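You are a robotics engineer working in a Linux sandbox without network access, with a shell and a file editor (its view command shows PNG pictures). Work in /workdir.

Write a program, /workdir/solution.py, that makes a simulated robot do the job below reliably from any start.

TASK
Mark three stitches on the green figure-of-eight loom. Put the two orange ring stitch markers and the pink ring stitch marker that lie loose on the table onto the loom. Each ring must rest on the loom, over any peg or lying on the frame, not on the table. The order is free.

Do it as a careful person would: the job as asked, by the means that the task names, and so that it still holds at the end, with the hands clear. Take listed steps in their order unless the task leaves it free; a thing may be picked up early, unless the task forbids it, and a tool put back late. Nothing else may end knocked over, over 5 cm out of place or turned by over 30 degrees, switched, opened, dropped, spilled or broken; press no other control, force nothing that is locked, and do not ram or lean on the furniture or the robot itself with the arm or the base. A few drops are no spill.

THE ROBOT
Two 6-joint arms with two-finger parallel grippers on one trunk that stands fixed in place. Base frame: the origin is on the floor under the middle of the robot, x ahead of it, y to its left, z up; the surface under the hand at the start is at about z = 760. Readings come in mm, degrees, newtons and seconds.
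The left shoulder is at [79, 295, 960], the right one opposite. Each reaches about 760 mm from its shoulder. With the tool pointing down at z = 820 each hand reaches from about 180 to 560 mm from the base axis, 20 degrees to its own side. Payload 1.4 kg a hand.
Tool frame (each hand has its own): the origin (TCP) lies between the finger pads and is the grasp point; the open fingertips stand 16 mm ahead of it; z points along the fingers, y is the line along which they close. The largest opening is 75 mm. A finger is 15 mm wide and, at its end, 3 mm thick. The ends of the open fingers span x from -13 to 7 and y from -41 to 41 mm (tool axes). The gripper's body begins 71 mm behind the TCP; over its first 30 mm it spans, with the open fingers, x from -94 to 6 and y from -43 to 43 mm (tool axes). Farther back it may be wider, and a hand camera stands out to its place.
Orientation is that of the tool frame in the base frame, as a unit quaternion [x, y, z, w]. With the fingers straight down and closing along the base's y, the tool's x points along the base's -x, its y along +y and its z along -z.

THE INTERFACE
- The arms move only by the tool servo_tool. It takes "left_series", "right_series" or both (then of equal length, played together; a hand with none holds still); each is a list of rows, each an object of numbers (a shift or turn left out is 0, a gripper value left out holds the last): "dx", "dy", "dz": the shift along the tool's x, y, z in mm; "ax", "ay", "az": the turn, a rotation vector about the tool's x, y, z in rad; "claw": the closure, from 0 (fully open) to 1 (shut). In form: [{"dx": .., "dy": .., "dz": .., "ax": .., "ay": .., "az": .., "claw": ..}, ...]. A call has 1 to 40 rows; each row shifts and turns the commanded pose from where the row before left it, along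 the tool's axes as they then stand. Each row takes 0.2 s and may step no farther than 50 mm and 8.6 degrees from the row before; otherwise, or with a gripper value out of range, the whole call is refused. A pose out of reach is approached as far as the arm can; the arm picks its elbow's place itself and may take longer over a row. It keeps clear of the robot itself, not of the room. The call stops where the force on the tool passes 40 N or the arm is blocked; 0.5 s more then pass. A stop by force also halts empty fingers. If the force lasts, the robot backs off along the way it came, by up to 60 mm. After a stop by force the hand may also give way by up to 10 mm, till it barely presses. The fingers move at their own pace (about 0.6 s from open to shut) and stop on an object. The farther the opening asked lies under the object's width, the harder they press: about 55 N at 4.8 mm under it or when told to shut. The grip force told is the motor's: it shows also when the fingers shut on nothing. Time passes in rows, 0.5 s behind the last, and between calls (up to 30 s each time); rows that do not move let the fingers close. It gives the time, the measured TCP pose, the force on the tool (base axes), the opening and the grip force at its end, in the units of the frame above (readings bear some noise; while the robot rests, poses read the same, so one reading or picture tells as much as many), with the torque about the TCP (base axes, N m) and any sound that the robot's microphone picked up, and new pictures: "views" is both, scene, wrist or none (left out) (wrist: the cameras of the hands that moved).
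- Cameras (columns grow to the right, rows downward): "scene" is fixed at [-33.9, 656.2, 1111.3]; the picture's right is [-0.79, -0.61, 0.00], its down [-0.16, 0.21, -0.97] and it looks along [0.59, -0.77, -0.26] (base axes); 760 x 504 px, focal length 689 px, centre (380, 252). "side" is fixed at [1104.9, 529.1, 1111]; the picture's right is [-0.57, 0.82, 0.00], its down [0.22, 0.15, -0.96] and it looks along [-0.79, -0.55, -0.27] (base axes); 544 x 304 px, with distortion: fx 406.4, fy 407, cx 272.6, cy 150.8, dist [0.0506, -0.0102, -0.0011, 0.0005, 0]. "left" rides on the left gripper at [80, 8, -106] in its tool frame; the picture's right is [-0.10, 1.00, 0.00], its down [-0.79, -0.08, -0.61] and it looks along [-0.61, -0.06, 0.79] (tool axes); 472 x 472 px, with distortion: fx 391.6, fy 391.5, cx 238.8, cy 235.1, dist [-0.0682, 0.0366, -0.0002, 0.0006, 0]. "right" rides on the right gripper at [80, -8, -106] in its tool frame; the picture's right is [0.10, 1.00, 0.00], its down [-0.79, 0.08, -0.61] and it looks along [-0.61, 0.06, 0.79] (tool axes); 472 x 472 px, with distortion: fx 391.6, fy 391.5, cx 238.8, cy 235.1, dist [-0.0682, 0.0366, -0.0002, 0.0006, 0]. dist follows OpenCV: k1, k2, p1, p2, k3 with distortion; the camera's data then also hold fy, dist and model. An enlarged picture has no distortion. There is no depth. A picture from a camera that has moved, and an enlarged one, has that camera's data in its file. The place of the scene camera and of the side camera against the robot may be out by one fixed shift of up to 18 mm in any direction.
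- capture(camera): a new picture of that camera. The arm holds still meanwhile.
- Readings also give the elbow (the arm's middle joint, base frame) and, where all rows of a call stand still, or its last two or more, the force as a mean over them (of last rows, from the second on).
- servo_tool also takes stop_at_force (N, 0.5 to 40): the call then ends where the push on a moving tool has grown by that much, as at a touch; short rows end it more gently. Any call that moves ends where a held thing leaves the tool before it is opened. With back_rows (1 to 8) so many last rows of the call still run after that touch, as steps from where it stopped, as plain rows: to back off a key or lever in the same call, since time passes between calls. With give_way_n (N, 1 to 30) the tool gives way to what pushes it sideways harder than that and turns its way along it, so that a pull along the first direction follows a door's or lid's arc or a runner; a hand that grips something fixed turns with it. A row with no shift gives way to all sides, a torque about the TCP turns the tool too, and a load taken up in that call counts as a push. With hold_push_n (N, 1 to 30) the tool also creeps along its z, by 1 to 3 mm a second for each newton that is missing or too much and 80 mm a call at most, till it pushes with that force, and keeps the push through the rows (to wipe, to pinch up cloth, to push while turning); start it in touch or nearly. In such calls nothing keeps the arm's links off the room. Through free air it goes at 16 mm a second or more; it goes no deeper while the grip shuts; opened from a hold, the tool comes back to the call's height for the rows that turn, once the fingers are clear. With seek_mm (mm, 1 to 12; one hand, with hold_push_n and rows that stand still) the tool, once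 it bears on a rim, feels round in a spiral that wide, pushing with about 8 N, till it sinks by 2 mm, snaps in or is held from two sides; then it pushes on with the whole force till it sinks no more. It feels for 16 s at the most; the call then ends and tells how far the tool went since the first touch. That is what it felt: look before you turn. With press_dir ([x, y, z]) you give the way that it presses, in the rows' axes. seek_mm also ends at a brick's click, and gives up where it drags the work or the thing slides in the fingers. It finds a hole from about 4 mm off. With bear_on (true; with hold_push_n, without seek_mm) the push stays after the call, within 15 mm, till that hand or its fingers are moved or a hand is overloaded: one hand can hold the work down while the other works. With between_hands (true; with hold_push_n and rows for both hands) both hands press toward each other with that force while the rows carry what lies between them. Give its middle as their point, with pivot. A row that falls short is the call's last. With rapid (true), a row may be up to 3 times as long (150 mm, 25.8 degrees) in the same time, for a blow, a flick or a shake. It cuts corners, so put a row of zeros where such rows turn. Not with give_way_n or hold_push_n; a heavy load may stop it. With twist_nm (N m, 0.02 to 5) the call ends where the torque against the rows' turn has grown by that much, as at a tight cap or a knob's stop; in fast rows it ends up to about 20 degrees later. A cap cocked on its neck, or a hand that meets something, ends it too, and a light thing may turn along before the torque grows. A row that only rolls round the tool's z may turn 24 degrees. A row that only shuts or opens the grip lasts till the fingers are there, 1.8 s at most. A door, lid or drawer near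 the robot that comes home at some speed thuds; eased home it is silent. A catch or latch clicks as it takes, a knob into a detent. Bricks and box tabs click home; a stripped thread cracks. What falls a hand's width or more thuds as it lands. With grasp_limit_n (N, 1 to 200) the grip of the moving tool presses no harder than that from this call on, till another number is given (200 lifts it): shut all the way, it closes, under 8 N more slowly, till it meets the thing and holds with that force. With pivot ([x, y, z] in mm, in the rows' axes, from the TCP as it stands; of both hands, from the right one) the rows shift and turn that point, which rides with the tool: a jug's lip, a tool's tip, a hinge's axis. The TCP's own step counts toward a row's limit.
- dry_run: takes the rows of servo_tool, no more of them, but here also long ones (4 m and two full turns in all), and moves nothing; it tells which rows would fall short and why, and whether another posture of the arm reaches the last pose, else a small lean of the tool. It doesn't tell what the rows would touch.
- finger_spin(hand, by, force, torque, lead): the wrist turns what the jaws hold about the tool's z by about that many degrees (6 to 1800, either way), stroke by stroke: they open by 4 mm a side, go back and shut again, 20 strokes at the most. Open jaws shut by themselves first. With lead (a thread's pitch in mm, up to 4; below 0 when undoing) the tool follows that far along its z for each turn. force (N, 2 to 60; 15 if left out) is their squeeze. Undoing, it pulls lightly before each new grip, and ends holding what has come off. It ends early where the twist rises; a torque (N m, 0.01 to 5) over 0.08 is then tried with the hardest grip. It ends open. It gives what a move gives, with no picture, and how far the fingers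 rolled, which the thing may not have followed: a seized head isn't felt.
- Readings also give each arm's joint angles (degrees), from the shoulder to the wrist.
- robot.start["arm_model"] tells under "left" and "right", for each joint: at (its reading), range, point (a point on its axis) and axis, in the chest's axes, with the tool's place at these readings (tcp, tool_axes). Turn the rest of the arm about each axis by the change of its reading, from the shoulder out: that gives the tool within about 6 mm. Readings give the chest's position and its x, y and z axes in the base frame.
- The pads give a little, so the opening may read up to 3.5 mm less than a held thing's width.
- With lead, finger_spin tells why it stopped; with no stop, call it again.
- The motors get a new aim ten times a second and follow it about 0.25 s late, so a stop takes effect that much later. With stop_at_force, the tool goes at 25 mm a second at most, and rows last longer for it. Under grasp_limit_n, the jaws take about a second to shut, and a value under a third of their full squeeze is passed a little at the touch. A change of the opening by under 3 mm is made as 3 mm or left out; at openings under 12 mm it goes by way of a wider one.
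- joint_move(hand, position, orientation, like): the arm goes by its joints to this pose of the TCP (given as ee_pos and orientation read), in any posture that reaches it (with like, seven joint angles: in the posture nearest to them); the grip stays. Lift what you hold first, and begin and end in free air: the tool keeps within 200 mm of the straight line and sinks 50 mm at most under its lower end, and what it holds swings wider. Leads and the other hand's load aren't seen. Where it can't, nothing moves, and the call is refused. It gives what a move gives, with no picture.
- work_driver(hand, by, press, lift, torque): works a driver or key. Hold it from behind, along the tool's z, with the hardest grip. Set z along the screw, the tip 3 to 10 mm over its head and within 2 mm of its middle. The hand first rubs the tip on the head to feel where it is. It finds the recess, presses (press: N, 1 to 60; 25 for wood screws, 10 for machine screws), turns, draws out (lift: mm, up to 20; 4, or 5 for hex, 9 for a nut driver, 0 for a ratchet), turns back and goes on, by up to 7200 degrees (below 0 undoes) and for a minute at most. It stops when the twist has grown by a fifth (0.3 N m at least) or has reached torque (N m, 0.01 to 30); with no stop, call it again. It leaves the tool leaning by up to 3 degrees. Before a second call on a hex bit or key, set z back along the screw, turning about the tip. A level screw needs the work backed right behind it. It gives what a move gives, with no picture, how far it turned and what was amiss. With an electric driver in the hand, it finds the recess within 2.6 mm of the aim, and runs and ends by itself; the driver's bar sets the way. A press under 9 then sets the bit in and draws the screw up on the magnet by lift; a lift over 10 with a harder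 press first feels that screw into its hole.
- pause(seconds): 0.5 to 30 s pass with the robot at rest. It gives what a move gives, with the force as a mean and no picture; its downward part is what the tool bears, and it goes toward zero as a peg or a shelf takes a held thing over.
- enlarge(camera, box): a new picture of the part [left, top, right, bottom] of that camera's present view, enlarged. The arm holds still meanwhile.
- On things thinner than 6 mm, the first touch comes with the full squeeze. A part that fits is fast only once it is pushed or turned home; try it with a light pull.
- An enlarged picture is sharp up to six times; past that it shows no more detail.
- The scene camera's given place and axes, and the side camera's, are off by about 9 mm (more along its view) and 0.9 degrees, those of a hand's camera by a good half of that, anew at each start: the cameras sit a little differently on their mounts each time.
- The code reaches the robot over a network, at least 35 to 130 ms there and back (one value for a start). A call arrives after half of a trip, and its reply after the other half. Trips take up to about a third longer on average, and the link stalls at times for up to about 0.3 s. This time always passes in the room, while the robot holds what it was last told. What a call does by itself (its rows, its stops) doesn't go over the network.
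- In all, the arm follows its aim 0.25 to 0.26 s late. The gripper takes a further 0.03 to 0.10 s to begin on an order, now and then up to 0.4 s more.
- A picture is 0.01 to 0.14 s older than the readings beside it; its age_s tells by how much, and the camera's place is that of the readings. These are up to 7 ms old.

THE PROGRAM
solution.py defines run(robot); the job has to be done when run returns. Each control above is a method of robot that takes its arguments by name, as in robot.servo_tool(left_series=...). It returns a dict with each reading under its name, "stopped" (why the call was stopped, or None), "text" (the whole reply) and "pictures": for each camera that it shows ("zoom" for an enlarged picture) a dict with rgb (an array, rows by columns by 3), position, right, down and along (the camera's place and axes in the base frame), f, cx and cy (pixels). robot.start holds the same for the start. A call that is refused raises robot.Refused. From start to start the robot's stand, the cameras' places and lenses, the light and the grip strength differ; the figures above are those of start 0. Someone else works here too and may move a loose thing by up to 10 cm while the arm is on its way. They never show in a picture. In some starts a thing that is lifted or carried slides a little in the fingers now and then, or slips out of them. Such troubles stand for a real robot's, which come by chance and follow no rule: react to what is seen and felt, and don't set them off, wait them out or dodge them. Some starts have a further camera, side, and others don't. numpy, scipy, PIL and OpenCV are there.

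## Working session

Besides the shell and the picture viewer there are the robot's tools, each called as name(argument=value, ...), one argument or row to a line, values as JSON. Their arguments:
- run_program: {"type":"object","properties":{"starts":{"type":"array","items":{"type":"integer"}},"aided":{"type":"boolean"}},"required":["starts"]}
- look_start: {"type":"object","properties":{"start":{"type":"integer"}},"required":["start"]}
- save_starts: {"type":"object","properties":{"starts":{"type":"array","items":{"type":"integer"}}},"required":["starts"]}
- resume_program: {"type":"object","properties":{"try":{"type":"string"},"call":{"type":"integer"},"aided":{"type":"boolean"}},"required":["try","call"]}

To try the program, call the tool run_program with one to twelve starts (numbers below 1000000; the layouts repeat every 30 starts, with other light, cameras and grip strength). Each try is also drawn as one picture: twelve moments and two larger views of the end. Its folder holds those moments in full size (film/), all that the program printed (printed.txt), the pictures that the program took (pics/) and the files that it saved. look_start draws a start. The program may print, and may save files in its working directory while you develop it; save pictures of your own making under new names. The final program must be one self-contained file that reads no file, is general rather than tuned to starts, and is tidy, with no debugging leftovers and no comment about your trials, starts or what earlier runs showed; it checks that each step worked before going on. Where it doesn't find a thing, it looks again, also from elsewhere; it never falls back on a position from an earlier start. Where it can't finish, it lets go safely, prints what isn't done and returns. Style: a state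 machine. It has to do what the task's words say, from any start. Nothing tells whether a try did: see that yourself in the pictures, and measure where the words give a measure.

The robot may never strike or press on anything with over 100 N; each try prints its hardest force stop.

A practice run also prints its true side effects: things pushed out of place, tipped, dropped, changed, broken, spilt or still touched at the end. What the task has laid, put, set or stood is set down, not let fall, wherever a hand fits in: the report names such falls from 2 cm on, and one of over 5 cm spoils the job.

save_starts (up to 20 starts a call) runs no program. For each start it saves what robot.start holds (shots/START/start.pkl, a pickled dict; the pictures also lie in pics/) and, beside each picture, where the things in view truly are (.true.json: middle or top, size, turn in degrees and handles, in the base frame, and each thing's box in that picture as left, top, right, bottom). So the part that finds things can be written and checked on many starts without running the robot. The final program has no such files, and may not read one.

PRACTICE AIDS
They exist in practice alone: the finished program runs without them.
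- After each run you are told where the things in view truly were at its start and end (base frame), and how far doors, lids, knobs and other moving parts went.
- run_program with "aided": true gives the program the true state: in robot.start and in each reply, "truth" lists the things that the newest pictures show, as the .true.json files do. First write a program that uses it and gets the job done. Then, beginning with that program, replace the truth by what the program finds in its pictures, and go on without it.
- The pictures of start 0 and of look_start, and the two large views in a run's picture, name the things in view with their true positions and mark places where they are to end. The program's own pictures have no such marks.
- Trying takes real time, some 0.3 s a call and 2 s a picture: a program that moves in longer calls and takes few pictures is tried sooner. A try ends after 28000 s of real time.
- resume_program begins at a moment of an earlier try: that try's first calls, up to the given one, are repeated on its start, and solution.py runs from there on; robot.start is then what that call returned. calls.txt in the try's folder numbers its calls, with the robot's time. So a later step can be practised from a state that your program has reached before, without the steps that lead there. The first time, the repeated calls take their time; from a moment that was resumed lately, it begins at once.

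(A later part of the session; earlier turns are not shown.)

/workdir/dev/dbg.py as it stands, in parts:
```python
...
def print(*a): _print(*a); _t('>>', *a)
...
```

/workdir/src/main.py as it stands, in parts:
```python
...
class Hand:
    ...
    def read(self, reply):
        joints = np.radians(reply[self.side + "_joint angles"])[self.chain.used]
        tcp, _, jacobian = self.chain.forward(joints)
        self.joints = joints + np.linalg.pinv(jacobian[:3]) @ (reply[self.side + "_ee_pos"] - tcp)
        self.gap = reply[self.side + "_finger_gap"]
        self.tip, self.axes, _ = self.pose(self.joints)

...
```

View /workdir/view/final.png

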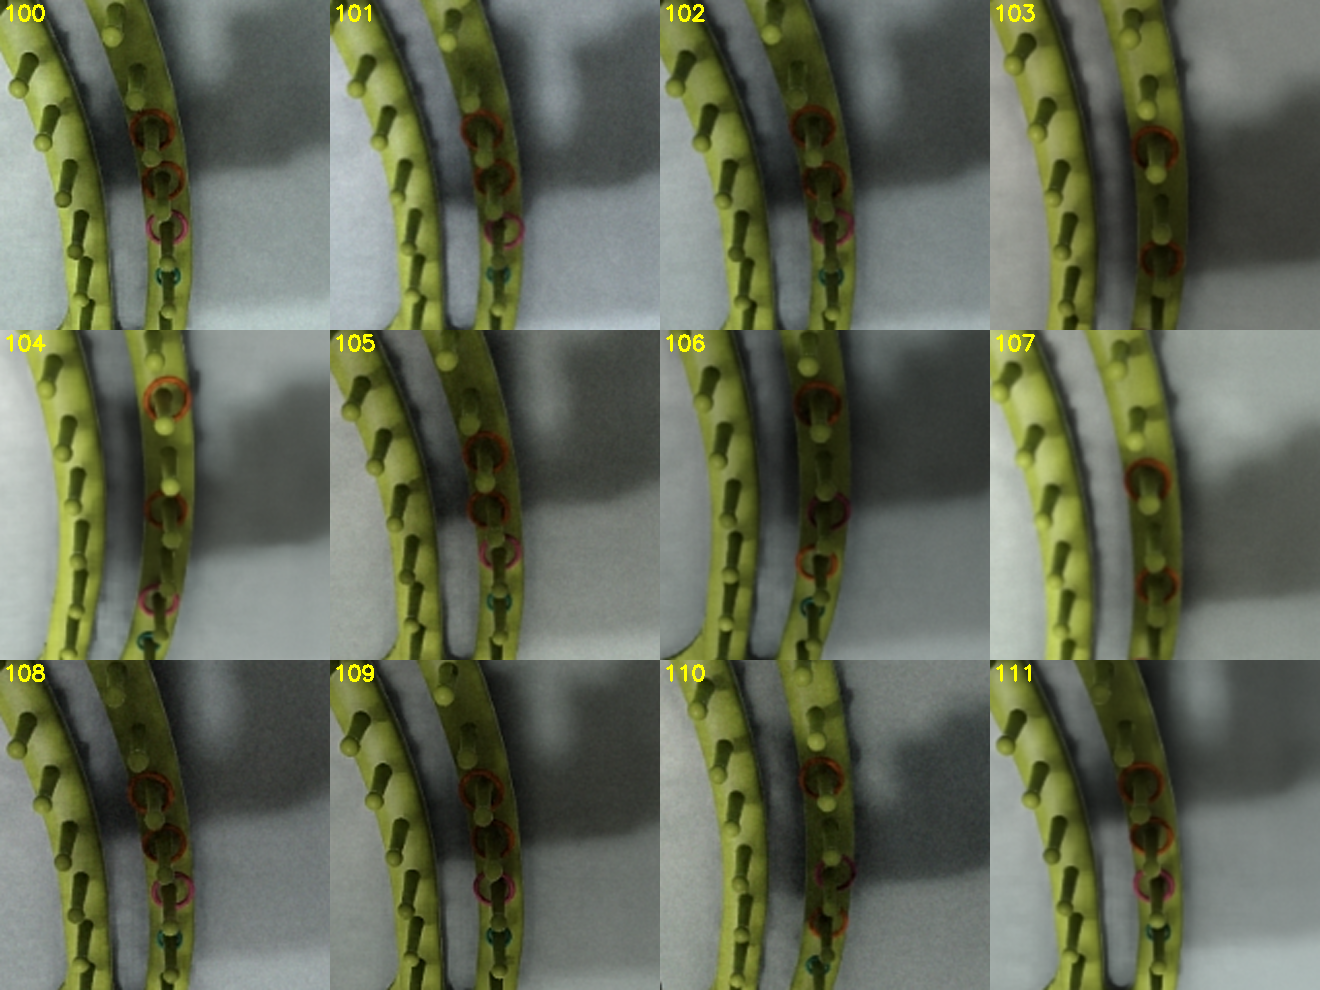

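View /workdir/runs/027_start110/film.png

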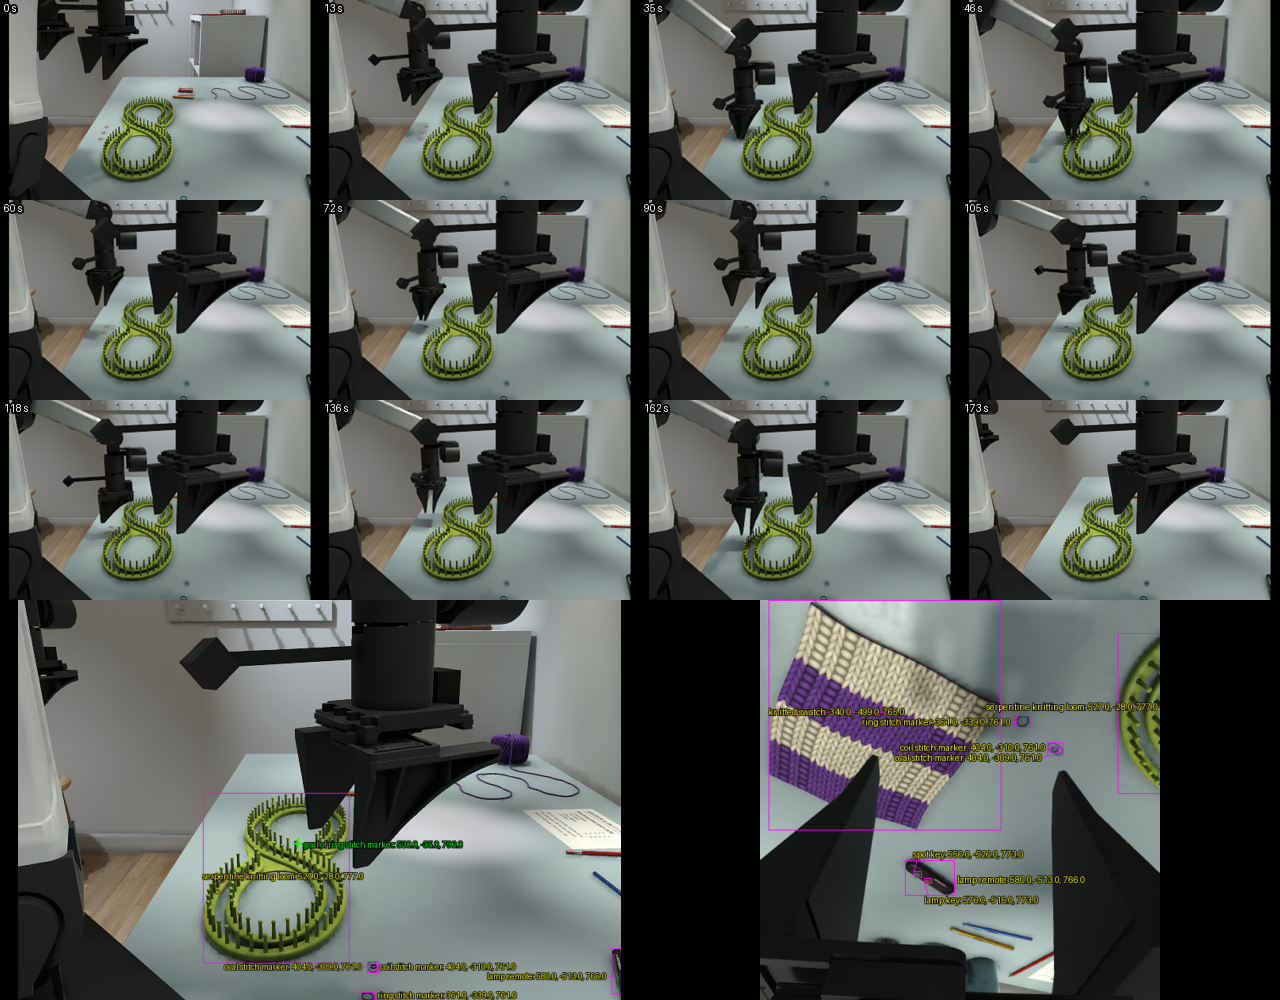

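```bash
cd /workdir && md5sum solution.py src/main.py && python3 -c "import ast;ast.parse(open('solution.py').read());print('parses')" && wc -l solution.py && grep -nE "open\(|pickle|imwrite|\.save\(|truth" solution.py
```

```text
b83a87a52f854e92c2872f6dc71339c4  solution.py
b83a87a52f854e92c2872f6dc71339c4  src/main.py
parses
1152 solution.py
```

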